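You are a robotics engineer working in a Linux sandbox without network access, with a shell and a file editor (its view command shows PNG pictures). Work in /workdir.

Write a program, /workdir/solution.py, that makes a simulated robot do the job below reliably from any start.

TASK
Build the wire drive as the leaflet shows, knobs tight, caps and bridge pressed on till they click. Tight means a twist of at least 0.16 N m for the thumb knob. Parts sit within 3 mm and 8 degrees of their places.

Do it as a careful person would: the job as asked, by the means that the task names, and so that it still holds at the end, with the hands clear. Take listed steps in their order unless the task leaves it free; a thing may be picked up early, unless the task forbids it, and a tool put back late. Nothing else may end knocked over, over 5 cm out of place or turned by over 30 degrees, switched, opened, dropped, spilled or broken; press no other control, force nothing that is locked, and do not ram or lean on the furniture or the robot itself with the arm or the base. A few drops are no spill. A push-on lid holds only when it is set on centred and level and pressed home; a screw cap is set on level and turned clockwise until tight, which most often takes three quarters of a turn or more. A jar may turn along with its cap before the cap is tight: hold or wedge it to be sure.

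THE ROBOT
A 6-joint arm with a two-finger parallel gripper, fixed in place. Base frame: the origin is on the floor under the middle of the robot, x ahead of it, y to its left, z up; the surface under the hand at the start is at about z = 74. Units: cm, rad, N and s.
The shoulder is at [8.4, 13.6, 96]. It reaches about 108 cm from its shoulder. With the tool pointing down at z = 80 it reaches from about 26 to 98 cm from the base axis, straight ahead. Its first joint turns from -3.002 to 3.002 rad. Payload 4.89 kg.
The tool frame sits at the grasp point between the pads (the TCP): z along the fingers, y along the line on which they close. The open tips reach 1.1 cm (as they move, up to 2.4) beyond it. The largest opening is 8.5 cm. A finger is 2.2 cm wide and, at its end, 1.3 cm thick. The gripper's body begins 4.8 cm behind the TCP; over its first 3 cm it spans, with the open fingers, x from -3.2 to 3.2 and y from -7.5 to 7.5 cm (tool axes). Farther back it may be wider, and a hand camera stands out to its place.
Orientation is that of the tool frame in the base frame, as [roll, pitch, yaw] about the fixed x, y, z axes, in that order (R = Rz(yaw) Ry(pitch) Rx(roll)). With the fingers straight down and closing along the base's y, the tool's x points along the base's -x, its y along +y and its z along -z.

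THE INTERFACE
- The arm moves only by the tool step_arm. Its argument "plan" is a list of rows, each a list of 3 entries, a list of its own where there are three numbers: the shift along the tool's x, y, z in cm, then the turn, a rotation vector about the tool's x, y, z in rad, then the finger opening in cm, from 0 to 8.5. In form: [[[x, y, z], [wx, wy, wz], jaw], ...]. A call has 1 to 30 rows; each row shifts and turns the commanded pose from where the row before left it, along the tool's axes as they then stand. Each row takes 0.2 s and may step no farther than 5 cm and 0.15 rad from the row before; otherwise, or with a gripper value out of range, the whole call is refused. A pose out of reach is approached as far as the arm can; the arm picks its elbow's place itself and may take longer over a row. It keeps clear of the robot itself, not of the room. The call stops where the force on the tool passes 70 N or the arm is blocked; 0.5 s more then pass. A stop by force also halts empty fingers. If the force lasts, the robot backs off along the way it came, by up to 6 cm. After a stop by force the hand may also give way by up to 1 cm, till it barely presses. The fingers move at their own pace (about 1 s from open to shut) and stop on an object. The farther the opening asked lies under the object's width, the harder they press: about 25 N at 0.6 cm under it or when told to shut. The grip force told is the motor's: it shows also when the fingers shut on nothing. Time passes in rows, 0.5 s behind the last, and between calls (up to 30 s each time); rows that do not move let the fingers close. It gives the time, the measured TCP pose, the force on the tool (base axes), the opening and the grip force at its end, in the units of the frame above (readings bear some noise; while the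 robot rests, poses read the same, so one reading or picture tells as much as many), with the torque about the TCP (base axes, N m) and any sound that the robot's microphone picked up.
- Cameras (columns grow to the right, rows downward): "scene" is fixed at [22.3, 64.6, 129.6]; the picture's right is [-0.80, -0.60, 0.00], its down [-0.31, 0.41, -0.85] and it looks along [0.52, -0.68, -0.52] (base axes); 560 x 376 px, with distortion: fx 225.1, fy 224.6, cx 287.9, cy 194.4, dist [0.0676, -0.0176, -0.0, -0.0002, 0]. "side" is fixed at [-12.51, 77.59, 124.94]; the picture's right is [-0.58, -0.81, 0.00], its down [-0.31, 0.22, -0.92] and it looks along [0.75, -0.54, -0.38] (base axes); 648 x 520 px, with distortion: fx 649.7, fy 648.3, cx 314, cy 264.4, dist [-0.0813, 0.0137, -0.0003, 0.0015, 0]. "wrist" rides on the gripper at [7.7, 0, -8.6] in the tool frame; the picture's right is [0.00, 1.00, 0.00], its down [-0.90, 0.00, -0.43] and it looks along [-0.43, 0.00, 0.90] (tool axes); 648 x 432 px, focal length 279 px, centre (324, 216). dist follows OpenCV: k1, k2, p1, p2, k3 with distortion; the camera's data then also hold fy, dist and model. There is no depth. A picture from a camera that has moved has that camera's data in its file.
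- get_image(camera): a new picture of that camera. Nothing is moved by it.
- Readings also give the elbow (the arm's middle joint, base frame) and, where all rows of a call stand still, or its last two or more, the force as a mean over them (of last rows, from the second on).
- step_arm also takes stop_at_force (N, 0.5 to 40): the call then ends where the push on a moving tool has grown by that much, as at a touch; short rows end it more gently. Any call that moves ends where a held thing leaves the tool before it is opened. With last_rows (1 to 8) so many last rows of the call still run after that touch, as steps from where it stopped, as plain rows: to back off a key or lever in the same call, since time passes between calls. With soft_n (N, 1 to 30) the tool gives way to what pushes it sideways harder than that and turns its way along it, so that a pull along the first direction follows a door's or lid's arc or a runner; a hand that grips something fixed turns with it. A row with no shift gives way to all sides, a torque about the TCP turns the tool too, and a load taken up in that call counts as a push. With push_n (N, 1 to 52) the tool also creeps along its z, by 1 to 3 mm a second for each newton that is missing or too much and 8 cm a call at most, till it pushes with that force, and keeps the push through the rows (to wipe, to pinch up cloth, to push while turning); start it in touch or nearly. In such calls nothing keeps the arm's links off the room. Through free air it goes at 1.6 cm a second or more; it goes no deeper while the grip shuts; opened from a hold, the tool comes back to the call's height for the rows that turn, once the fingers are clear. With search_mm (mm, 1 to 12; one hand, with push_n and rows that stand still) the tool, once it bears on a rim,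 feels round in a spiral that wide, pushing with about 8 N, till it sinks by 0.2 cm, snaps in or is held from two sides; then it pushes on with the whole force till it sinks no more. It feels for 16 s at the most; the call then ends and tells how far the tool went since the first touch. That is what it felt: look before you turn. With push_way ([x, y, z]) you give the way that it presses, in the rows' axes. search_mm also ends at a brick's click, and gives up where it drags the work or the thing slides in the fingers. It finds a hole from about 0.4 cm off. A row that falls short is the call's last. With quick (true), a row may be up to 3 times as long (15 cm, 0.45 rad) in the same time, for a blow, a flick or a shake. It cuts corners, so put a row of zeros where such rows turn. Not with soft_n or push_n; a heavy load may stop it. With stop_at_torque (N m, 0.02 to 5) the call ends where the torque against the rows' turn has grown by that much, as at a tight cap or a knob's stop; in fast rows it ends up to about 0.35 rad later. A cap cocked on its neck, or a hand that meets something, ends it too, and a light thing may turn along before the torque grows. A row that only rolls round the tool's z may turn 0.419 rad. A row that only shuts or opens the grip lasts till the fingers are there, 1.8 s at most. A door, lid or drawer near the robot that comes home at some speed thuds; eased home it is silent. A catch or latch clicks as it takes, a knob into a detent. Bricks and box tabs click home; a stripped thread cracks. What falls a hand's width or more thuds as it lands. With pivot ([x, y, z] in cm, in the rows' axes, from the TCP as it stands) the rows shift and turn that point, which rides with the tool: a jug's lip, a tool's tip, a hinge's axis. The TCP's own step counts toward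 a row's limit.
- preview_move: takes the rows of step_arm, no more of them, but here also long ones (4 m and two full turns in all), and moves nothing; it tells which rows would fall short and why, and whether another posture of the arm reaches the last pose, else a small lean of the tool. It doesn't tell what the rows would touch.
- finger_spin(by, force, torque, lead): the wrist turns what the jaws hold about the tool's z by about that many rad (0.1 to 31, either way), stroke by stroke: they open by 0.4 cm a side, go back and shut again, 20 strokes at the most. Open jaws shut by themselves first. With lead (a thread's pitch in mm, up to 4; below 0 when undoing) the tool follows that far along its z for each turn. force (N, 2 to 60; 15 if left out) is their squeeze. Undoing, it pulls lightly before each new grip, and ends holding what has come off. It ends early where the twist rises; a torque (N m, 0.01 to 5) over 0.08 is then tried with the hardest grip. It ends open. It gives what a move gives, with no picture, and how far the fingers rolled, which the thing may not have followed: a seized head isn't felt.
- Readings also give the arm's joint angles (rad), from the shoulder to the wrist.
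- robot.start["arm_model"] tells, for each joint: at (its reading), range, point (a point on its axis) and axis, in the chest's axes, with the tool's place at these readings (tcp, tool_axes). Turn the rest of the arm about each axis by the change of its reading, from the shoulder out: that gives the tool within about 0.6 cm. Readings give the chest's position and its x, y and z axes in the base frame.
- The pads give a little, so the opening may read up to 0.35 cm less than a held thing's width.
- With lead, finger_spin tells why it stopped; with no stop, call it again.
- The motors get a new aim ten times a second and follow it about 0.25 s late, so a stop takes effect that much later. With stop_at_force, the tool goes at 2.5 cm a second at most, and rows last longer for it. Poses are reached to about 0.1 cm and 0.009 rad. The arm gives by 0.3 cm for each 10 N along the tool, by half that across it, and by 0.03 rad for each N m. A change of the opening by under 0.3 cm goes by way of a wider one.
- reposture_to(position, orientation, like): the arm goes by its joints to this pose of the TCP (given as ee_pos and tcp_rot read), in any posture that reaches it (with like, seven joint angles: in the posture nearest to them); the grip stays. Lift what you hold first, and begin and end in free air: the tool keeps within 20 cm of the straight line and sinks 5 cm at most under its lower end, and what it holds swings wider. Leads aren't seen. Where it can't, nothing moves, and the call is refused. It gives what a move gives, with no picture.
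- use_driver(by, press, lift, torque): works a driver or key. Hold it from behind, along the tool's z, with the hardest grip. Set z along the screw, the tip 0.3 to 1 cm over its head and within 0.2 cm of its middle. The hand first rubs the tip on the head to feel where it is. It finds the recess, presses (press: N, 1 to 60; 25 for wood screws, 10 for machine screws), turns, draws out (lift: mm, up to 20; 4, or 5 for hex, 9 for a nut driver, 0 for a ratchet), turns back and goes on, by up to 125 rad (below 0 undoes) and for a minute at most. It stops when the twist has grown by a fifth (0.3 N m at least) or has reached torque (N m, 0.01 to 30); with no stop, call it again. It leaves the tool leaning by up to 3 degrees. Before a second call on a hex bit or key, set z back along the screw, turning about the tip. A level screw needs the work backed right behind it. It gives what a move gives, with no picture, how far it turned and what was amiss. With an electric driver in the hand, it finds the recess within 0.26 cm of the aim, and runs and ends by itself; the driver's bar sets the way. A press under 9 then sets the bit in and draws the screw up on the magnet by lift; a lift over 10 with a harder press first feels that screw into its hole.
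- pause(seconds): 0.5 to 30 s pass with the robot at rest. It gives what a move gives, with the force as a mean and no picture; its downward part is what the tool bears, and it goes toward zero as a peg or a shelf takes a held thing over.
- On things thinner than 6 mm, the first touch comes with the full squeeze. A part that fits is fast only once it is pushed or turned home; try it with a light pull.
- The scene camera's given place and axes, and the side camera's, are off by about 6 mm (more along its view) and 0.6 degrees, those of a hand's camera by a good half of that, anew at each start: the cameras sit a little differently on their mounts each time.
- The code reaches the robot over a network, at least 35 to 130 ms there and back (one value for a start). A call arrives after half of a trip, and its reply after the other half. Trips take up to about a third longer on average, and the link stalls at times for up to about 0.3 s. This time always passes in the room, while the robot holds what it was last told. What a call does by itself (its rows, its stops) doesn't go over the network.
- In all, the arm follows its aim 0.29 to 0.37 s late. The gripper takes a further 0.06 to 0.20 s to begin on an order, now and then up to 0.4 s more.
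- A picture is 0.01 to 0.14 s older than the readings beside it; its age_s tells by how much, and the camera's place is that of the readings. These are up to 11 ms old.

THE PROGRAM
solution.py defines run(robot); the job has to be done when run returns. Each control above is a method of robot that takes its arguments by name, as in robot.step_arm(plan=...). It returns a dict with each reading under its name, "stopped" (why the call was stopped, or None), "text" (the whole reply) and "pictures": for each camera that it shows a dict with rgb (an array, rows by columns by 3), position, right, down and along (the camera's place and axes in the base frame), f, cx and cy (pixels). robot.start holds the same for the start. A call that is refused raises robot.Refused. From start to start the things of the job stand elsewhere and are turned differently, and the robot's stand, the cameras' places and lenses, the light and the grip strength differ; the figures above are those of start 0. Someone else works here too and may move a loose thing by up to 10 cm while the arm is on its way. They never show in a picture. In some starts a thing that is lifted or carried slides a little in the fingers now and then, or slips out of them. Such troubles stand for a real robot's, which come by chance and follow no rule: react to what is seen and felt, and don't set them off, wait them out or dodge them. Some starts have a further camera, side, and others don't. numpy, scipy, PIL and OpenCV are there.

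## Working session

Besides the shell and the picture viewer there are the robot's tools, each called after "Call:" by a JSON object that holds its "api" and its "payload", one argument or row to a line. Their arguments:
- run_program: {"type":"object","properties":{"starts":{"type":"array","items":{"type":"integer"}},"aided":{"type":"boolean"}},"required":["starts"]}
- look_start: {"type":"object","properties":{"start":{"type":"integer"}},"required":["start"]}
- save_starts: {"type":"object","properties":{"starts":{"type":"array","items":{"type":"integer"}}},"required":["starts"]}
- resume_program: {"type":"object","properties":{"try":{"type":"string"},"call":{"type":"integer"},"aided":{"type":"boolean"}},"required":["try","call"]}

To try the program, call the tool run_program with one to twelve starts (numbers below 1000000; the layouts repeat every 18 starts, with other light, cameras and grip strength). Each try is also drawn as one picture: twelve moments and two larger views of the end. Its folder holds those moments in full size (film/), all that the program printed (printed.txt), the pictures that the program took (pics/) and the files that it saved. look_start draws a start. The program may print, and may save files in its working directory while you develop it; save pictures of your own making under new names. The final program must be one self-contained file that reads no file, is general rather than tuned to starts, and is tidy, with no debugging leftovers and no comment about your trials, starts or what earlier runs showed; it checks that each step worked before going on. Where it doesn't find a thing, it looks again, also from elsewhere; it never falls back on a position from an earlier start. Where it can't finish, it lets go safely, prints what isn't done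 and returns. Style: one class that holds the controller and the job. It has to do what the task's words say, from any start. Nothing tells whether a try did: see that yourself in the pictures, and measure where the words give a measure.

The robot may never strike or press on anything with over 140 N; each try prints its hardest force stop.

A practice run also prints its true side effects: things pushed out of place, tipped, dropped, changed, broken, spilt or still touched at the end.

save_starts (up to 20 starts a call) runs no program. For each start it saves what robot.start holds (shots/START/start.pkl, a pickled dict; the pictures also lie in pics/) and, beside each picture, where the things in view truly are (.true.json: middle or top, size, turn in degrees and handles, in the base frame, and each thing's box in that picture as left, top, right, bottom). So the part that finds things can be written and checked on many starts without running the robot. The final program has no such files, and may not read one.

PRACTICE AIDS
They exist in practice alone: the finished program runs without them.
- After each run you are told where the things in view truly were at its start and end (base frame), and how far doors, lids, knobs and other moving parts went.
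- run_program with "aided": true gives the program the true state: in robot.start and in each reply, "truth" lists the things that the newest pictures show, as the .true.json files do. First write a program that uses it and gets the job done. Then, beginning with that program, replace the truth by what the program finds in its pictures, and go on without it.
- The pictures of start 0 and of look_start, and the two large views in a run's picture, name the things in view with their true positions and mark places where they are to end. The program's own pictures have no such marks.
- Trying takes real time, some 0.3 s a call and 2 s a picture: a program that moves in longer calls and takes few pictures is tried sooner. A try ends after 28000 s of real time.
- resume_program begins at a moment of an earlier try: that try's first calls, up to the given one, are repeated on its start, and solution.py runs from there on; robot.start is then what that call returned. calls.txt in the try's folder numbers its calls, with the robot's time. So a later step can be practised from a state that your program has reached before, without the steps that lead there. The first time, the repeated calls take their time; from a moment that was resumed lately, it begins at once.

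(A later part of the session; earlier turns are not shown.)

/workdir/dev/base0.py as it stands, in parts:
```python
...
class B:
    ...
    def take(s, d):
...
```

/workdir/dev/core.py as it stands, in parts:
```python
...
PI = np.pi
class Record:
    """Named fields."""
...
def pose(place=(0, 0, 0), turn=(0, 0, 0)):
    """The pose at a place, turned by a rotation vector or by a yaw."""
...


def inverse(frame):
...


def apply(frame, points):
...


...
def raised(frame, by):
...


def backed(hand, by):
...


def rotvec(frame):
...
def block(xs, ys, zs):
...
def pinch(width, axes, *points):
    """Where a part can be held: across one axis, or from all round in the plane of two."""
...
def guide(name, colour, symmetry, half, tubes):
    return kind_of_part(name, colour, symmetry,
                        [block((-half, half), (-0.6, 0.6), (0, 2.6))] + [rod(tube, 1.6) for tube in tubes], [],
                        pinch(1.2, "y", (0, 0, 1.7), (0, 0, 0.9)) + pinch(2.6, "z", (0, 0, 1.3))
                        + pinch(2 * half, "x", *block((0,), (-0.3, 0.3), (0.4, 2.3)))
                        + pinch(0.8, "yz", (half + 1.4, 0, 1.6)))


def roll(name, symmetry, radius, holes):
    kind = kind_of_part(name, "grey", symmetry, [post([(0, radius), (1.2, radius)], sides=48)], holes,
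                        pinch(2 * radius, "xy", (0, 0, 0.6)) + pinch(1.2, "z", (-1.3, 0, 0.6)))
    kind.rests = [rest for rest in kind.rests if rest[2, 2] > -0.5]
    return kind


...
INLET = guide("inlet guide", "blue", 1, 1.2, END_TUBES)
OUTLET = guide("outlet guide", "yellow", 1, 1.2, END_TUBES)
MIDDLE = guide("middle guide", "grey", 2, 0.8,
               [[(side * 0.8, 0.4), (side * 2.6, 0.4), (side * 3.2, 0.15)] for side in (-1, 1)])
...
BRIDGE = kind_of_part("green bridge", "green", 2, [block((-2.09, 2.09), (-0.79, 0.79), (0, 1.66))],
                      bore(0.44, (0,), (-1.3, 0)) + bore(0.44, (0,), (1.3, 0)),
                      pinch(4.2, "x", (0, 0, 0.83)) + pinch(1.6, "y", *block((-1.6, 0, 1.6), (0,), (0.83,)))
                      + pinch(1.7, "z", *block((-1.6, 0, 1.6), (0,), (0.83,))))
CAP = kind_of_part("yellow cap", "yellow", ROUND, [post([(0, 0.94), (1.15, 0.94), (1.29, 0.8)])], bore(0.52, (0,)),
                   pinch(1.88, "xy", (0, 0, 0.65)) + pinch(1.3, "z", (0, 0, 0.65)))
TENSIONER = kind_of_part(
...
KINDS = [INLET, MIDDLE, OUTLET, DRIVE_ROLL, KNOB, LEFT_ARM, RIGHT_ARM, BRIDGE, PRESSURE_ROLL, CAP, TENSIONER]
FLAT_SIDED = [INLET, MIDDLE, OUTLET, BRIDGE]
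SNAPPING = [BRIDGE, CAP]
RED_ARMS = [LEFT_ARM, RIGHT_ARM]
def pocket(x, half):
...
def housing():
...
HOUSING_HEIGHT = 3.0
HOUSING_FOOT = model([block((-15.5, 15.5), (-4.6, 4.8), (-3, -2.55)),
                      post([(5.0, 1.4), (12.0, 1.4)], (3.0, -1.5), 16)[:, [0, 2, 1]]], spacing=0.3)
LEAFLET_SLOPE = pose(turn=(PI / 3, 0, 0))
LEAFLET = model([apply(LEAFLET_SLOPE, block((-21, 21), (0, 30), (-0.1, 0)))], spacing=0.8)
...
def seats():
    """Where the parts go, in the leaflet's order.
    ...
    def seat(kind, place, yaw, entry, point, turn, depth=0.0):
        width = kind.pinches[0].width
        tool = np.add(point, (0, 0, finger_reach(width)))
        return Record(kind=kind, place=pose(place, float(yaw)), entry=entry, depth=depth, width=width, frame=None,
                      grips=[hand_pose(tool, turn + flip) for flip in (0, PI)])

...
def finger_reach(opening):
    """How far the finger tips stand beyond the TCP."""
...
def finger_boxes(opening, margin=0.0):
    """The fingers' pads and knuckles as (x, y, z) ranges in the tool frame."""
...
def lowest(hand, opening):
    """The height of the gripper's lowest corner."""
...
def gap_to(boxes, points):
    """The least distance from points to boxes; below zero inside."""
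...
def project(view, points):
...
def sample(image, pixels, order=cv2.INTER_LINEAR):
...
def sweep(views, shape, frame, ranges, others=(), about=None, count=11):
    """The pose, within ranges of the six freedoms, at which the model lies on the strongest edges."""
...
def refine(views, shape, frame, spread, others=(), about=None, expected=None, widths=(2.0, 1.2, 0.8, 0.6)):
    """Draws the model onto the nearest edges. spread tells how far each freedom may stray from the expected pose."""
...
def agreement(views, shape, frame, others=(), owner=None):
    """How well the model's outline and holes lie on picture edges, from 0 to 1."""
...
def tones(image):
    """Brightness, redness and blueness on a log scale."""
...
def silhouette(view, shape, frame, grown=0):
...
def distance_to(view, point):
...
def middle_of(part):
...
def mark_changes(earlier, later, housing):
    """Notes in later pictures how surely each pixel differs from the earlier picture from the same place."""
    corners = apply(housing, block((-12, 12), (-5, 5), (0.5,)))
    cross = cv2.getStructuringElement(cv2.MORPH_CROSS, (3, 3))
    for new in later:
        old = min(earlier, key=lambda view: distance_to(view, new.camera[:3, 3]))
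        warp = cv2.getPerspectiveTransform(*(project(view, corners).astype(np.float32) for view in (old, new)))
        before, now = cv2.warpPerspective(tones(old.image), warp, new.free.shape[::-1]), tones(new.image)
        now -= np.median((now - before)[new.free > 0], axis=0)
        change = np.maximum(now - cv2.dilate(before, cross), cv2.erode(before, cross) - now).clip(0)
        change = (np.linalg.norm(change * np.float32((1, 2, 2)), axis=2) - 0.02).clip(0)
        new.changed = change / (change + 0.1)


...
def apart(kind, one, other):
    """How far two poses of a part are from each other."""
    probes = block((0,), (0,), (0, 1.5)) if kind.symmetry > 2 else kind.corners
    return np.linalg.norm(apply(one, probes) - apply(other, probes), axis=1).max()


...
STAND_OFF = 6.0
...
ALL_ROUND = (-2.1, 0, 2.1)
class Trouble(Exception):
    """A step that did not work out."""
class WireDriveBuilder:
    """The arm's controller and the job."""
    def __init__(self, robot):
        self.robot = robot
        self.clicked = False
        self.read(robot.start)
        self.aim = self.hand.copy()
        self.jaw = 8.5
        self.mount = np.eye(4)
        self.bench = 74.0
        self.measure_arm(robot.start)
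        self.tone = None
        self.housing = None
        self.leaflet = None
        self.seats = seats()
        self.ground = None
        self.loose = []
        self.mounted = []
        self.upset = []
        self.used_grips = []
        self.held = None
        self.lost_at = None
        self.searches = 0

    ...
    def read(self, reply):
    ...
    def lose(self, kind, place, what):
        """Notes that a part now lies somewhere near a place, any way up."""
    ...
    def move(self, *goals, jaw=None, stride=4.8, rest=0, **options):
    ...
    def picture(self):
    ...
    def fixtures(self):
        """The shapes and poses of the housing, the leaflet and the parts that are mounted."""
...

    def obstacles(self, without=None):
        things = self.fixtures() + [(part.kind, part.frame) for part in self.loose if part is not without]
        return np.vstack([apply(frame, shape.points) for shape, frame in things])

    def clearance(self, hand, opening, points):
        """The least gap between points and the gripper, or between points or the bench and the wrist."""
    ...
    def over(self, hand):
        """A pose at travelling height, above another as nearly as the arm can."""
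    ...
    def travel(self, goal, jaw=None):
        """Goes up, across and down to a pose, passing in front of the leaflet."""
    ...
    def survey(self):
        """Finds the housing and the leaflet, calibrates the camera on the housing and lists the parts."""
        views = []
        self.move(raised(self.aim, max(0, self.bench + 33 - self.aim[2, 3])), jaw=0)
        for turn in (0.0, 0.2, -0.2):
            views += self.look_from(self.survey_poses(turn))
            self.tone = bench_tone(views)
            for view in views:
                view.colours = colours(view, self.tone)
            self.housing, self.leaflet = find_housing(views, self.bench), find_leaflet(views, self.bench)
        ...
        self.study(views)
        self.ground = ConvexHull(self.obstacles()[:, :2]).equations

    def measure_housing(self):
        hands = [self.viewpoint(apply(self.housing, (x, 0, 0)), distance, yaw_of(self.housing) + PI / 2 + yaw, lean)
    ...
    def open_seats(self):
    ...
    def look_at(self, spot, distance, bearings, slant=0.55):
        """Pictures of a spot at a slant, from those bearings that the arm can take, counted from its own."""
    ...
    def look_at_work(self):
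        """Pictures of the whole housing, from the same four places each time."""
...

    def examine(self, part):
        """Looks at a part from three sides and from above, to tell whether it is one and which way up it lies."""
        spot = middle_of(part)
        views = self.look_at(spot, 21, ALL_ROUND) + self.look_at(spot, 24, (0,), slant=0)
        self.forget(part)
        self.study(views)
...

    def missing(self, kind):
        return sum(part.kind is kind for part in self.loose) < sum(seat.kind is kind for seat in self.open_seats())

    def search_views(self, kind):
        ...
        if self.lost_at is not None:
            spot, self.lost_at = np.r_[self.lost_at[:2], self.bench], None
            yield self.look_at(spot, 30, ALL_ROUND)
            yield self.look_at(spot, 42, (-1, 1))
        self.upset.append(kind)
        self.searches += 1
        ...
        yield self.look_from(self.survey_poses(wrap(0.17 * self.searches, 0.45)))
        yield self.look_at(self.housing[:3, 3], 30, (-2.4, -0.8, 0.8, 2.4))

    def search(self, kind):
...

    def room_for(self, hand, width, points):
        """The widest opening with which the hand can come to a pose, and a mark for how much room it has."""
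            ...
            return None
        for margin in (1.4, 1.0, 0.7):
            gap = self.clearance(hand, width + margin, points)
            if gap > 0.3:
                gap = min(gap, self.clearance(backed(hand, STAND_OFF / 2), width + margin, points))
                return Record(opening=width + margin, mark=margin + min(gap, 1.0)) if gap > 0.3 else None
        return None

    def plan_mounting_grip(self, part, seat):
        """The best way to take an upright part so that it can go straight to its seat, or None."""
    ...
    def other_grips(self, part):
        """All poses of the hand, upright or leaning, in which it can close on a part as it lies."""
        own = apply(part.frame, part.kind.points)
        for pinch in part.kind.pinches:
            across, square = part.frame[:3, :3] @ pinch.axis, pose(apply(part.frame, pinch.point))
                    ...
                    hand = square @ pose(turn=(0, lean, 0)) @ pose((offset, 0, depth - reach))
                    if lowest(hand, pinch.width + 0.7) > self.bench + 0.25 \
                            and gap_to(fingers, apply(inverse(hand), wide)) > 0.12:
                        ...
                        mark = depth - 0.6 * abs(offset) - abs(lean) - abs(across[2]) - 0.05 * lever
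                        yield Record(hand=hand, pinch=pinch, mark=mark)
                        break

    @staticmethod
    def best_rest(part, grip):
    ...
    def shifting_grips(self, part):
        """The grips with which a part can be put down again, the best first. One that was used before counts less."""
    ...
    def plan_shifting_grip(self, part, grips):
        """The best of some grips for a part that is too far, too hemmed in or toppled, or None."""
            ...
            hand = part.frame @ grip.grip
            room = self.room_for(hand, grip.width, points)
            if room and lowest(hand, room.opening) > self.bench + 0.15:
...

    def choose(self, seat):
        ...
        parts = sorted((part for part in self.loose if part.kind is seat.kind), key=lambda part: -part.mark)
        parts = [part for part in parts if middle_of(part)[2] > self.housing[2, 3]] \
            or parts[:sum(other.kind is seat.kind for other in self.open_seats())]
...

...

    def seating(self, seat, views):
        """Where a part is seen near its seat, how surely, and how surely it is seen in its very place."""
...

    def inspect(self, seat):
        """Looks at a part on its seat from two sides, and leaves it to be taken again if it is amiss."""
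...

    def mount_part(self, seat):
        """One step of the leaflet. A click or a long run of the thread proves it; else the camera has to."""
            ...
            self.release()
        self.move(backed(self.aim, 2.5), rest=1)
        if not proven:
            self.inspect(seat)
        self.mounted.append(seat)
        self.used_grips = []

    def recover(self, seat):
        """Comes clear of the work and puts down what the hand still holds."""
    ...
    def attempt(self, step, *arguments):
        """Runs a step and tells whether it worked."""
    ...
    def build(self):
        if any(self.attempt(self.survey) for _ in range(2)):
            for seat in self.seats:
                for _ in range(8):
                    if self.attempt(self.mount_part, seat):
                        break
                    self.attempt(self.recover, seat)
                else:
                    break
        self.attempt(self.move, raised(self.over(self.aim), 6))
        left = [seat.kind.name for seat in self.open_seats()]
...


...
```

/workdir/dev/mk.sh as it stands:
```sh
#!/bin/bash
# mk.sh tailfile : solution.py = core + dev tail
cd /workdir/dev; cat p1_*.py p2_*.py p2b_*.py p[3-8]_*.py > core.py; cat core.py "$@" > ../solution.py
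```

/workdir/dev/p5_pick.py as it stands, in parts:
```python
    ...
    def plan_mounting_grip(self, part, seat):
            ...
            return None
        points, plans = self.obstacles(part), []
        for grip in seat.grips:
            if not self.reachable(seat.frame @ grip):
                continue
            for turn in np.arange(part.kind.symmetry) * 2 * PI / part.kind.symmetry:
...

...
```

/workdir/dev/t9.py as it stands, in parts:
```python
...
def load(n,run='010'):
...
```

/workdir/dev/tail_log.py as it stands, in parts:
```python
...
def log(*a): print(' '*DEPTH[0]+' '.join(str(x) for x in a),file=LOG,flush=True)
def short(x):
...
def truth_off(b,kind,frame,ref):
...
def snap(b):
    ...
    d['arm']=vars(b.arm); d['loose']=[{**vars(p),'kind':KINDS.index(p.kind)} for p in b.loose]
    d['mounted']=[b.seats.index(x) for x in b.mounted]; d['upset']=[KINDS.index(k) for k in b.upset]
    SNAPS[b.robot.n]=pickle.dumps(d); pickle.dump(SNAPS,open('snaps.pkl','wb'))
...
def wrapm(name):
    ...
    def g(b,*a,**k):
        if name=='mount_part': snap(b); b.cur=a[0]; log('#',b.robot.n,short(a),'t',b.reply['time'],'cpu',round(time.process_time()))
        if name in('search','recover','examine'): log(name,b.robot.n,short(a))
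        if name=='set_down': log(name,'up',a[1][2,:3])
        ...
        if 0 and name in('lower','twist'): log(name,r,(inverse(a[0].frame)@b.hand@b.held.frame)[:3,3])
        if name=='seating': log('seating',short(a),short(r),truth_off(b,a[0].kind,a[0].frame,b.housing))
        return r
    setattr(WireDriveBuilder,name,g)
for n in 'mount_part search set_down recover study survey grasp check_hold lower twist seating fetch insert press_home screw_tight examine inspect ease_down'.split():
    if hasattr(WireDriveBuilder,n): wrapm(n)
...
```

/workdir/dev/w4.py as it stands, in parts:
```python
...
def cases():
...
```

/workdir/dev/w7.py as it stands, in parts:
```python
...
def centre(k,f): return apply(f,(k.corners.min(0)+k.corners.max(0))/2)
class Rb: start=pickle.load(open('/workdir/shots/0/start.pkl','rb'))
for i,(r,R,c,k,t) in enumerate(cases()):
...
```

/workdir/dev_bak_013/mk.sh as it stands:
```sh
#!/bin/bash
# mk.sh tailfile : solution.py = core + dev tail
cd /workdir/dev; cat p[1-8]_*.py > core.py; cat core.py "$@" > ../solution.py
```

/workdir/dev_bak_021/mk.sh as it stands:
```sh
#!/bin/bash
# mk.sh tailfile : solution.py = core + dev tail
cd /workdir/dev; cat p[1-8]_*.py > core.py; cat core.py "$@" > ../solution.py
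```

```bash
cd /workdir/dev; cat > p2b_fallen.py <<'EOF'


def mark_changes(earlier, later, housing):
    """Notes in later pictures how surely each pixel differs from the earlier picture from the same place."""
    corners = apply(housing, block((-12, 12), (-5, 5), (0.5,)))
    cross = cv2.getStructuringElement(cv2.MORPH_CROSS, (3, 3))
    for new in later:
        old = min(earlier, key=lambda view: distance_to(view, new.camera[:3, 3]))
        warp = cv2.getPerspectiveTransform(*(project(view, corners).astype(np.float32) for view in (old, new)))
        before, now = cv2.warpPerspective(tones(old.image), warp, new.free.shape[::-1]), tones(new.image)
        now -= np.median((now - before)[new.free > 0], axis=0)
        change = np.maximum(now - cv2.dilate(before, cross), cv2.erode(before, cross) - now).clip(0)
        change = (np.linalg.norm(change * np.float32((1, 2, 2)), axis=2) - 0.02).clip(0)
        new.changed = change / (change + 0.1)


def changed_share(views, kind, frame):
    """How much of a part's silhouette has changed."""
    masks = [silhouette(view, kind, frame) * view.free for view in views]
    return sum((view.changed * mask).sum() for view, mask in zip(views, masks)) / (200 + np.sum(masks))


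def changed_space(views, housing, cell):
    """The middles of a grid's cells round the housing, and how surely all pictures show a change in each."""
    cells = np.stack(np.mgrid[-24:24:cell, -15:17:cell, -HOUSING_HEIGHT - cell:7:cell], -1)
    total, count = 0, 0.3
    for view in views:
        pixels = project(view, apply(housing, cells)).reshape(len(cells), -1, 2)
        seen = sample(view.free, pixels, cv2.INTER_NEAREST)
        total, count = total + seen * sample(view.changed, pixels), count + seen
    changed = (total / count).reshape(cells.shape[:3]) ** 2
    changed[(np.abs(cells - (0, 0, -3.2)) < (13.2, 5.4, 3)).all(-1)] = changed[:, :, 0] = -1
    return cells, changed


def apart(kind, one, other):
    """How far two poses of a part are from each other."""
    probes = block((0,), (0,), (0, 1.5)) if kind.symmetry > 2 else kind.corners
    return np.linalg.norm(apply(one, probes) - apply(other, probes), axis=1).max()


def filling_poses(views, kind, housing, cell=0.2):
    """Unlike poses on or against the housing in which a part best fills what has changed, by random descent."""
    (cells, changed), chance = changed_space(views, housing, cell), np.random.default_rng()
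    odds = (changed * (changed > 0.04) * (cells[..., 2] > -1.6)).ravel() + 1e-9
    places = cells.reshape(-1, 3)[chance.choice(odds.size, 2000, p=odds / odds.sum())]
    turns, merits = Rotation.random(len(places), chance).as_matrix(), np.full(len(places), -9.0)
    probes = chance.permutation(kind.points)[:80] - kind.middle
    for step in np.geomspace(3, 0.1, 300):
        moved = chance.normal(places, step / 6)
        turned = Rotation.from_rotvec(chance.normal(0, step / kind.radius, places.shape)).as_matrix() @ turns
        hit = np.rint(((moved - cells[0, 0, 0])[..., None] + turned @ probes.T) / cell).astype(int)
        tried = changed.take(np.ravel_multi_index(hit.swapaxes(0, 1), changed.shape, "clip")).mean(1)
        better = tried > merits
        places[better], turns[better], merits[better] = moved[better], turned[better], tried[better]
    kept = []
    for index in np.argsort(-merits):
        frame = housing @ pose(places[index], rotvec(turns[index])) @ pose(-kind.middle)
        near = [other for other in kept if np.linalg.norm(apply(other - frame, kind.middle)) < 2]
        if len(near) < 8 and all(apart(kind, frame, other) > 0.6 for other in near):
            kept.append(frame)
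        if len(kept) == 30:
            break
    return kept


def fit_freely(views, kind, frame, others):
    """Fits a part that may lie at any slant to the edges near its supposed pose."""
    spread = (1, 1, 1, 0.3, 0.3, 0.3)
    frame = sweep(views, kind, frame, (0.4,) * 3 + (0.4 / kind.radius,) * 3, count=5)
    frame = refine(views, kind, frame, spread, widths=(3, 2, 1.2))
    return refine(views, kind, frame, spread, others, widths=(0.8, 0.6))


def turned_over(kind, frame):
    """A pose, and those in which a part would look much the same."""
    turns = [(turn, 0, 0) for turn in np.arange(8) * PI / 4] + [(0, PI, 0), (0, 0, PI)]
    return [frame @ pose(kind.middle, turn) @ pose(-kind.middle) for turn in turns]


def is_home(seat, frame):
    """Whether a pose is that of a part on its seat."""
    return np.linalg.norm(apply(frame - seat.frame, seat.kind.middle)) < 0.25 and frame[2, 2] > np.cos(0.12)
EOF
python - <<'EOF'
def sub(f,a,b):
    s=open(f).read(); assert s.count(a)==1,(f,a,s.count(a)); open(f,'w').write(s.replace(a,b))
sub('p1_geom.py','FLAT_SIDED = [INLET, MIDDLE, OUTLET, BRIDGE]\n','GUIDES = [INLET, MIDDLE, OUTLET]\nFLAT_SIDED = [*GUIDES, BRIDGE]\n')
sub('p1_geom.py','LEAFLET_SLOPE = pose','HOUSING_FOOT.points = np.vstack([HOUSING_FOOT.points,\n                                 block(np.arange(-13, 13.1, 0.65), np.arange(-5, 5.5, 0.65), (-0.1,))])\nLEAFLET_SLOPE = pose')
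sub('p3_motion.py','        self.ground = None\n','        self.ground = None\n        self.work_views = []\n')
sub('p4_look.py','''    def obstacles(self, without=None):
        things = self.fixtures() + [(part.kind, part.frame) for part in self.loose if part is not without]
        return np.vstack([apply(frame, shape.points) for shape, frame in things])
''','''    def things(self, without=None):
        return self.fixtures() + [(part.kind, part.frame) for part in self.loose if part is not without]

    def obstacles(self, without=None):
        return np.vstack([apply(frame, shape.points) for shape, frame in self.things(without)])
''')
sub('p4_look.py','''        self.ground = ConvexHull(self.obstacles()[:, :2]).equations
''','''        self.ground = ConvexHull(self.obstacles()[:, :2]).equations
        self.work_views = self.look_at_work()
''')
sub('p4_look.py','''    def examine(self, part):
        """Looks at a part from three sides and from above, to tell whether it is one and which way up it lies."""
        spot = middle_of(part)
        views = self.look_at(spot, 21, ALL_ROUND) + self.look_at(spot, 24, (0,), slant=0)
''','''    def look_closely(self, spot):
        """Pictures of a spot from three sides and from above."""
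        return self.look_at(spot, 21, ALL_ROUND) + self.look_at(spot, 24, (0,), slant=0)

    def examine(self, part):
        """Tells from close by whether a supposed part on the bench is one, and which way up it lies."""
        spot = middle_of(part)
        views = self.look_closely(spot)
''')
sub('p4_look.py','''    def missing(self, kind):''','''    def pin_down(self, kind, frames):
        """A part at any slant near one of some poses, measured from close by, or None."""
        views, others = self.look_closely(apply(frames[0], kind.middle)), self.things()
        for _ in range(2):
            best = max((fit_freely(views, kind, frame, others) for frame in frames),
                       key=lambda fit: agreement(views, kind, fit, others) + 0.015 * fit[2, 2])
            frames = turned_over(kind, best)
        mark = agreement(views, kind, best, others)
        return Record(kind=kind, frame=best, mark=1 + mark, distance=0, examined=True) if mark > 0.6 else None

    def find_fallen(self, kind, views):
        """Looks for a part on or against the housing, where pictures of the work have changed."""
        others = self.things()
        fits = [fit_freely(views, kind, frame, others) for frame in filling_poses(views, kind, self.housing)]
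        marks = [min(0.6, changed_share(views, kind, fit)) + agreement(views, kind, fit, others) for fit in fits]
        best = fits[np.argmax(marks)]
        gap = KDTree(self.obstacles()).query(apply(best, kind.points))[0].min()
        if max(marks) > 0.95 and (gap < 0.6 or apply(best, kind.middle)[2] > self.housing[2, 3]):
            part = self.pin_down(kind, turned_over(kind, best))
            if part:
                self.loose.append(part)

    def search_housing(self, kind):
        """Looks whether a part fell onto the housing, or knocked a guide out of its pocket. Gives the pictures."""
        views = self.look_at_work()
        mark_changes(self.work_views, views, self.housing)
        self.find_fallen(kind, views)
        for seat in [seat for seat in self.mounted if seat.kind in GUIDES]:
            self.mounted.remove(seat)
            if self.attempt(self.inspect, seat, views):
                self.mounted.append(seat)
            elif self.missing(seat.kind):
                self.find_fallen(seat.kind, views)
        return views

    def missing(self, kind):''')
sub('p4_look.py','''            spot, self.lost_at = np.r_[self.lost_at[:2], self.bench], None
''','''            spot, self.lost_at = np.r_[self.lost_at[:2], self.bench], None
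            if (np.abs(apply(inverse(self.housing), spot)[:2]) < (24, 16)).all():
                yield self.search_housing(kind)
''')
sub('p4_look.py','''        yield self.look_at(self.housing[:3, 3], 30, (-2.4, -0.8, 0.8, 2.4))
''','''        yield self.search_housing(kind)
''')
sub('p5_pick.py','''        own = apply(part.frame, part.kind.points)
''','''        own, floor = apply(part.frame, part.kind.points), apply(part.frame, part.kind.corners)[:, 2].min()
''')
sub('p5_pick.py','lowest(hand, pinch.width + 0.7) > self.bench + 0.25','lowest(hand, pinch.width + 0.7) > floor + 0.25')
sub('p5_pick.py','if middle_of(part)[2] > self.housing[2, 3]]','if middle_of(part)[2] > self.bench + 1.6]')
s=open('p6_mount.py').read()
a=s.index('    def seating(self'); b=s.index('    def mount_part(self')
s=s[:a]+'''    def inspect(self, seat, views):
        """Checks in pictures, and in doubt from close by, that a part is on its seat. Else it is to be taken again."""
        kind, others = seat.kind, self.things()
        lean = 0.12 if kind.radius > 4.5 else 0
        frame = sweep(views, kind, raised(seat.frame, 0.4), (0, 0, 0.7, 0, lean, lean), others, seat.frame, 13)
        frame = refine(views, kind, frame, (0.03, 0.03, 0.3, 0.02, max(lean, 0.02), lean), others, seat.frame)
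        if is_home(seat, frame) and agreement(views, kind, frame, others) > 0.65:
            return
        part = self.pin_down(kind, [seat.frame, frame])
        if part is None:
            self.lose(kind, seat.frame[:3, 3], "is not on its seat")
        if not is_home(seat, part.frame):
            self.loose.append(part)
            raise Trouble(f"the {kind.name} is not down on its seat")

'''+s[b:]
open('p6_mount.py','w').write(s)
sub('p6_mount.py','''        self.move(backed(self.aim, 2.5), rest=1)
        if not proven:
            self.inspect(seat)
        self.mounted.append(seat)
        self.used_grips = []
''','''        self.move(backed(self.aim, 2.5), rest=1)
        views = self.look_at_work()
        if not proven:
            self.inspect(seat, views)
        self.mounted.append(seat)
        self.work_views, self.used_grips = views, []
''')
sub('p6_mount.py','''        if any(self.attempt(self.survey) for _ in range(2)):
            for seat in self.seats:
                for _ in range(8):
                    if self.attempt(self.mount_part, seat):
                        break
                    self.attempt(self.recover, seat)
                else:
                    break
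''','''        surveyed = any(self.attempt(self.survey) for _ in range(2))
        while surveyed and self.open_seats() and self.open_seats()[0].tries < 8:
            seat = self.open_seats()[0]
            seat.tries += 1
            if not self.attempt(self.mount_part, seat):
                self.attempt(self.recover, seat)
''')
sub('p1_geom.py','width=width, frame=None,\n                      grips=','width=width, frame=None,\n                      tries=0, grips=')
EOF
bash mk.sh tail_log.py
cat > w9.py <<'EOF'
from w4 import *
from core import *
import time
def centre(k,f): return apply(f,(k.corners.min(0)+k.corners.max(0))/2)
class Rb: start=pickle.load(open('/workdir/shots/0/start.pkl','rb')); Refused=KeyError
want=[int(a) for a in sys.argv[1:]]
for i,(r,R,c,k,t) in enumerate(cases()):
    if i not in want: continue
    t0=time.time(); b=WireDriveBuilder(Rb); b.housing=R.cal['housing']; b.leaflet=R.cal['leaflet']; b.bench=b.housing[2,3]-3
    for s in b.seats: s.frame=b.housing@s.place
    b.mounted=b.seats[:{'67':0,'68':5,'69':9,'70':12}[r[-2:]]]
    b.work_views=[R.view(n) for n in c['before']]; new=[R.view(n) for n in c['after']]
    b.look_at_work=lambda:new; b.look_closely=lambda spot:new
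    b.search_housing(k); out=[]
    for p in b.loose:
        seat=[s for s in b.seats if s.kind is p.kind][0]
        pickle.dump(p.frame,open(f'/tmp/fall_{i}_{KINDS.index(p.kind)}.pkl','wb'))
        pl=b.plan_mounting_grip(p,seat); p2=b.plan_shifting_grip(p,b.shifting_grips(p))
        out.append(f"{p.kind.name} m{p.mark:.2f} err{np.linalg.norm(centre(p.kind,p.frame)-t['centre']):.2f} tilt{np.degrees(np.arccos(p.frame[2,2])):.0f} mount {pl and round(pl.mark,1)} shift {p2 and round(p2.mark,1)}")
    print(i,k.name,apply(inverse(b.housing),t['centre']).round(1),t['tilt'],f't{time.time()-t0:.0f}',out,flush=True)
EOF
export OMP_NUM_THREADS=1; (python w9.py 0 1 2 3 4 5 6 7 8 9 10 11 12 13 14 > o1.txt &  python w9.py 15 16 17 18 19 20 22 23 24 25 26 27 28 29 > o2.txt; wait); cat o1.txt o2.txt
```

```text
Still running in the background as job /tmp/bash_jobs.1000/172bf181b761 (pid 2581).
```

```bash
cat /tmp/bash_jobs.1000/172bf181b761/std*
```

```text
0 inlet guide [-4.1 11.  -1.6] 0 t19 []
1 outlet guide [-4.4  0.4  0.8] 85 t34 ['outlet guide m1.84 err0.18 tilt87 mount None shift None']
2 drive roll [24.5 -1.8 -2.3] 0 t10 []
3 thumb knob [ -8.5 -15.1  -1.7] 95 t12 []
4 right red arm [ 2.  -1.6  2.2] 18 t46 ['right red arm m1.87 err0.17 tilt18 mount None shift 4.2']
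5 pressure roll [-1.7 -1.1  1.7] 34 t23 ['pressure roll m1.87 err0.14 tilt33 mount None shift 3.1']
6 yellow cap [-6.9 -1.3  0.7] 0 t33 ['yellow cap m1.90 err0.03 tilt1 mount None shift None']
7 tensioner [ 5.7  7.1 -0. ] 31 t58 ['tensioner m1.78 err0.14 tilt33 mount None shift 2.8']
8 thumb knob [15.6 11.4 -2. ] 0 t10 []
9 thumb knob [ 6.1 17.4 -1.8] 79 t12 []
10 left red arm [10.4  4.8  1.8] 6 t50 ['left red arm m1.87 err0.07 tilt6 mount 2.3 shift 4.2']
11 right red arm [18.3 -0.4 -1. ] 15 t39 ['right red arm m1.88 err0.14 tilt15 mount None shift 4.1']
12 green bridge [-8.  14.9 -2.2] 90 t14 []
the middle guide is not on its seat
13 pressure roll [-4.6  2.3  0.6] 180 t101 ['pressure roll m1.87 err0.03 tilt1 mount None shift None', 'middle guide m1.80 err6.59 tilt96 mount None shift None']
the middle guide is not on its seat
14 pressure roll [ 0.1 -0.2  1.2] 0 t88 ['pressure roll m1.79 err0.06 tilt1 mount None shift None', 'middle guide m1.84 err4.69 tilt90 mount None shift 1.7']
the middle guide is not on its seat
15 yellow cap [-5.2  2.8  1.9] 180 t52 ['yellow cap m1.66 err0.12 tilt62 mount None shift 7.3']
the middle guide is not on its seat
16 yellow cap [3.1 4.9 0.6] 0 t61 ['yellow cap m1.81 err0.08 tilt1 mount 1.9 shift 3.0']
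the inlet guide is not down on its seat
the middle guide is not on its seat
17 tensioner [-7.3  4.2  0.9] 7 t91 ['tensioner m1.79 err0.05 tilt7 mount None shift 3.8', 'inlet guide m1.81 err5.07 tilt18 mount None shift 3.9']
the inlet guide is not down on its seat
the middle guide is not on its seat
18 tensioner [-25.3   6.   -2.3] 178 t46 ['inlet guide m1.79 err16.96 tilt18 mount None shift 3.9', 'middle guide m1.65 err8.83 tilt121 mount None shift 7.4']
19 green bridge [-28.5  -4.8  -2.1] 180 t13 ['green bridge m1.81 err7.06 tilt49 mount None shift 7.6']
20 pressure roll [-0.3 -3.5  0.7] 0 t63 ['pressure roll m1.87 err0.14 tilt1 mount None shift None']
22 yellow cap [ 21.9 -18.5  -2. ] 90 t11 []
23 yellow cap [  7.3 -10.6  -2.3] 180 t10 []
24 tensioner [10.   4.5  1.2] 19 t63 ['tensioner m1.82 err0.15 tilt18 mount None shift 3.5']
25 tensioner [-1.3  8.3 -0.5] 56 t53 ['tensioner m1.81 err0.12 tilt57 mount None shift 7.0']
26 yellow cap [9.1 1.3 1.9] 90 t32 ['yellow cap m1.61 err0.14 tilt27 mount None shift None']
27 yellow cap [-6.3  9.1 -2.1] 90 t11 []
28 tensioner [-8.2 -0.8  2. ] 13 t39 ['tensioner m1.77 err0.06 tilt14 mount None shift 2.6']
29 tensioner [12.8  8.4 -0.3] 50 t35 ['tensioner m1.80 err0.17 tilt48 mount None shift 7.3']
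```

```bash
cd /workdir/dev; cat > ed.py <<'EOF'
def sub(f,a,b):
    s=open(f).read(); assert s.count(a)==1,(f,a,s.count(a)); open(f,'w').write(s.replace(a,b))
EOF
python - <<'EOF'
from ed import *
sub('p5_pick.py','''    def room_for(self, hand, width, points):''','''    def room_for(self, hand, width, points, tight=False):''')
sub('p5_pick.py','''        for margin in (1.4, 1.0, 0.7):
            gap = self.clearance(hand, width + margin, points)
            if gap > 0.3:
                gap = min(gap, self.clearance(backed(hand, STAND_OFF / 2), width + margin, points))
                return Record(opening=width + margin, mark=margin + min(gap, 1.0)) if gap > 0.3 else None
''','''        for margin, least in [(1.4, 0.3), (1.0, 0.3), (0.7, 0.3)] + [(0.5, 0.05)] * tight:
            gap = self.clearance(hand, width + margin, points)
            if gap > least:
                gap = min(gap, self.clearance(backed(hand, STAND_OFF / 2), width + margin, points))
                return Record(opening=width + margin, mark=margin + min(gap, 1.0)) if gap > least else None
''')
sub('p5_pick.py','room = self.room_for(hand, grip.width, points)','room = self.room_for(hand, grip.width, points, tight=True)')
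sub('p5_pick.py','''                        yield Record(hand=hand, pinch=pinch, mark=mark)
                        break
''','''                        yield Record(hand=hand, pinch=pinch, mark=mark)
                        if middle_of(part)[2] < self.housing[2, 3] - 0.8:
                            break
''')
sub('p1_geom.py','pinch(2 * radius, "xy", (0, 0, 0.6))','pinch(2 * radius, "xy", (0, 0, 0.6), (0, 0, 0.95))')
sub('p1_geom.py','pinch(1.88, "xy", (0, 0, 0.65))','pinch(1.88, "xy", (0, 0, 0.65), (0, 0, 1.0))')
sub('p1_geom.py','pinch(0.8, "yz", (half + 1.4, 0, 1.6))','pinch(0.8, "yz", *block((half + 1.4, 3.3 * half), (0,), (1.6,)))')
sub('p2b_fallen.py','''turns = [(turn, 0, 0) for turn in np.arange(8) * PI / 4] + [(0, PI, 0), (0, 0, PI)]''','''turns = [(0, 0, 0), (0, 0, PI)] + [axis * step * PI / 4 for axis in np.eye(3)[:2] for step in range(1, 8)]''')
sub('p4_look.py','if mark > 0.6 else None','if mark > 0.68 else None')
EOF
bash mk.sh tail_log.py
cat > x1.py <<'EOF'
from w4 import *
from core import *
import time
class Rb: start=pickle.load(open('/workdir/shots/0/start.pkl','rb')); Refused=KeyError
for i,(r,R,c,k,t) in enumerate(cases()):
  for f in glob.glob(f'/tmp/fall_{i}_*.pkl'):
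    if i not in (1,6,13,14,20,26): continue
    t0=time.time(); b=WireDriveBuilder(Rb); b.housing=R.cal['housing']; b.leaflet=R.cal['leaflet']; b.bench=b.housing[2,3]-3
    for s in b.seats: s.frame=b.housing@s.place
    b.mounted=b.seats[:{'67':0,'68':5,'69':9,'70':12}[r[-2:]]]
    if i in (13,14): b.mounted.pop(1)
    p=Record(kind=KINDS[int(f[:-4].split('_')[-1])],frame=pickle.load(open(f,'rb')))
    g=b.shifting_grips(p); t1=time.time(); p2=b.plan_shifting_grip(p,g)
    print(i,p.kind.name,apply(inverse(b.housing),middle_of(p)).round(1),len(g),f't{t1-t0:.0f} {time.time()-t1:.0f}',p2 and (round(p2.mark,1),p2.width,round(p2.opening,1),apply(p2.grip,(0,0,finger_reach(p2.width))).round(1)),flush=True)
EOF
python x1.py
```

```text
1 outlet guide [-3.7  0.4  0.7] 210 t2 8 None
6 yellow cap [-6.9 -1.3  0.9] 4236 t9 164 (np.float64(1.6), 1.88, 2.4, array([ 0. , -0.8,  0.4]))
13 pressure roll [-4.6  2.3  0.6] 4298 t7 53 (np.float64(2.9), 3.96, 5.4, array([-0. ,  0. ,  0.7]))
13 middle guide [-0.1 -2.4  0.9] 1427 t5 69 (np.float64(1.1), 1.6, 2.1, array([ 0. , -0.5,  1.2]))
14 middle guide [ 0.  -4.8  0.6] 278 t2 0 (np.float64(8.0), 1.6, 2.1, array([-0. , -0.5,  1.8]))
14 pressure roll [ 0.1 -0.2  1.2] 4300 t7 165 (np.float64(1.9), 3.96, 4.5, array([ 0.8, -0.2,  0.1]))
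Still running in the background as job /tmp/bash_jobs.1000/05870315a791 (pid 2629).
```

```bash
kill -- -$(cat /tmp/bash_jobs.1000/05870315a791/pid); cd /workdir/dev; python - <<'EOF'
from ed import *
sub('p5_pick.py','''        points, plans = self.obstacles(part), []
        for grip in grips:
''','''        points, plans = self.obstacles(part), []
        near = points[np.linalg.norm(points - middle_of(part), axis=1) < part.kind.radius + 2.5][::3]
        for grip in grips:
''')
sub('p5_pick.py','''            room = self.room_for(hand, grip.width, points, tight=True)
''','''            room = gap_to(finger_boxes(grip.width + 0.5), apply(inverse(hand), near)) > 0 \\
                and self.room_for(hand, grip.width, points, tight=True)
''')
EOF
bash mk.sh tail_log.py; python x1.py; python w5.py 1 26
```

```text
1 outlet guide [-3.7  0.4  0.7] 210 t1 0 None
6 yellow cap [-6.9 -1.3  0.9] 4236 t6 9 (np.float64(1.6), 1.88, 2.4, array([ 0. , -0.8,  0.4]))
13 pressure roll [-4.6  2.3  0.6] 4298 t4 4 (np.float64(2.9), 3.96, 5.4, array([-0. ,  0. ,  0.7]))
13 middle guide [-0.1 -2.4  0.9] 1427 t4 1 (np.float64(1.1), 1.6, 2.1, array([ 0. , -0.5,  1.2]))
14 middle guide [ 0.  -4.8  0.6] 278 t1 0 (np.float64(8.0), 1.6, 2.1, array([-0. , -0.5,  1.8]))
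14 pressure roll [ 0.1 -0.2  1.2] 4300 t4 5 (np.float64(1.9), 3.96, 4.5, array([ 0.8, -0.2,  0.1]))
20 pressure roll [-0.3 -3.6  0.6] 4320 t4 4 None
26 yellow cap [9.  1.2 2.1] 2304 t4 1 None
```

View /workdir/a.png

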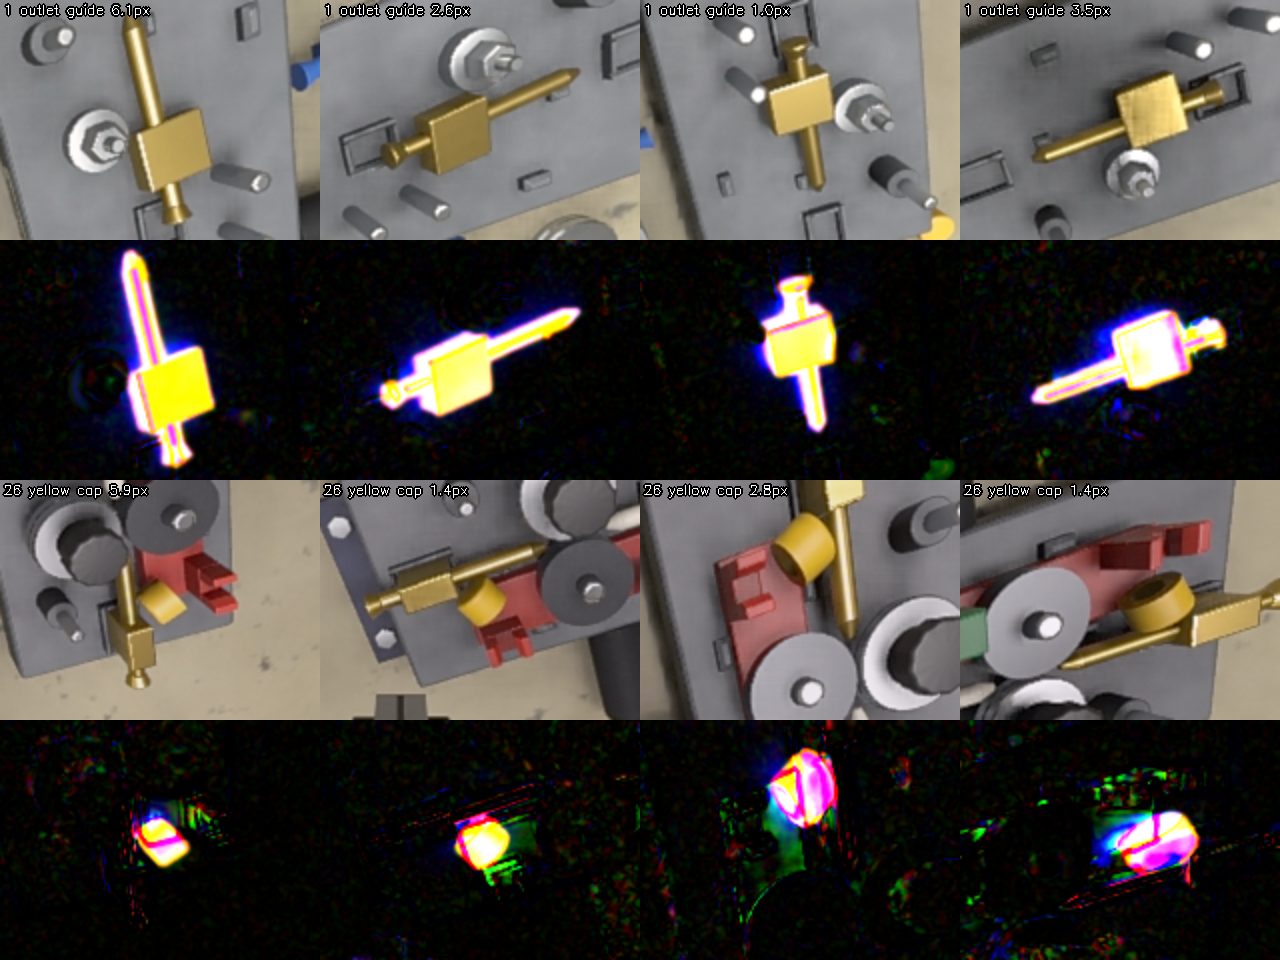

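```bash
cd /workdir/dev; cat > tail_fall.py <<'EOF'
def MAIN(b):
    rng=np.random.default_rng(int(abs(b.robot.start['pictures']['wrist']['rgb'].sum()))%100000)
    todo=[b.seats[i] for i in rng.choice(16,NDROP,replace=False)]; real=b.insert
    def insert(seat):
        if seat in todo:
            todo.remove(seat)
            h=seat.frame@inverse(b.held.frame); h[:2,3]=apply(b.housing,(rng.uniform(-11,11),rng.uniform(-4,4),0))[:2]
            b.travel(b.over(pose(h[:3,3],rng.uniform(-.5,.5))@pose(-h[:3,3])@h))
            b.held=None; b.move(jaw=b.opening+1.5,rest=2); b.picture()
            log('DROPPED',[(apply(inverse(b.housing),t['centre']).round(1),t['tilt']) for t in b.robot.truth if t['name']==seat.kind.name])
            b.lose(seat.kind,b.hand[:3,3],'test drop')
        real(seat)
    b.insert=insert
    b.build()
NDROP=5
EOF
python - <<'EOF'
from ed import *
sub('tail_log.py',"if name in('search','recover','examine'):","if name in('search','recover','examine','search_housing','nudge'):")
sub('tail_log.py',"        if name=='seating': log('seating',short(a),short(r),truth_off(b,a[0].kind,a[0].frame,b.housing))\n","""        if name=='inspect': log('inspect',short(a[0]),round(MARKS[-1],2),truth_off(b,a[0].kind,a[0].frame,b.housing))
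        if name=='pin_down': log('pin_down',b.robot.n,round(MARKS[-1],2),r and (short(r),apply(inverse(b.housing),middle_of(r)).round(1),np.degrees(np.arccos(min(1,r.frame[2,2]))).round(),truth_off(b,r.kind,r.frame,np.eye(4))))
""")
sub('tail_log.py',"examine inspect ease_down'","examine inspect ease_down pin_down search_housing nudge'")
sub('tail_log.py',"""    d['mounted']=""","""    d['work']=[v.picture['n'] for v in b.work_views]
    d['mounted']=""")
EOF
bash mk.sh tail_log.py tail_fall.py
```

```text
(no output)
```

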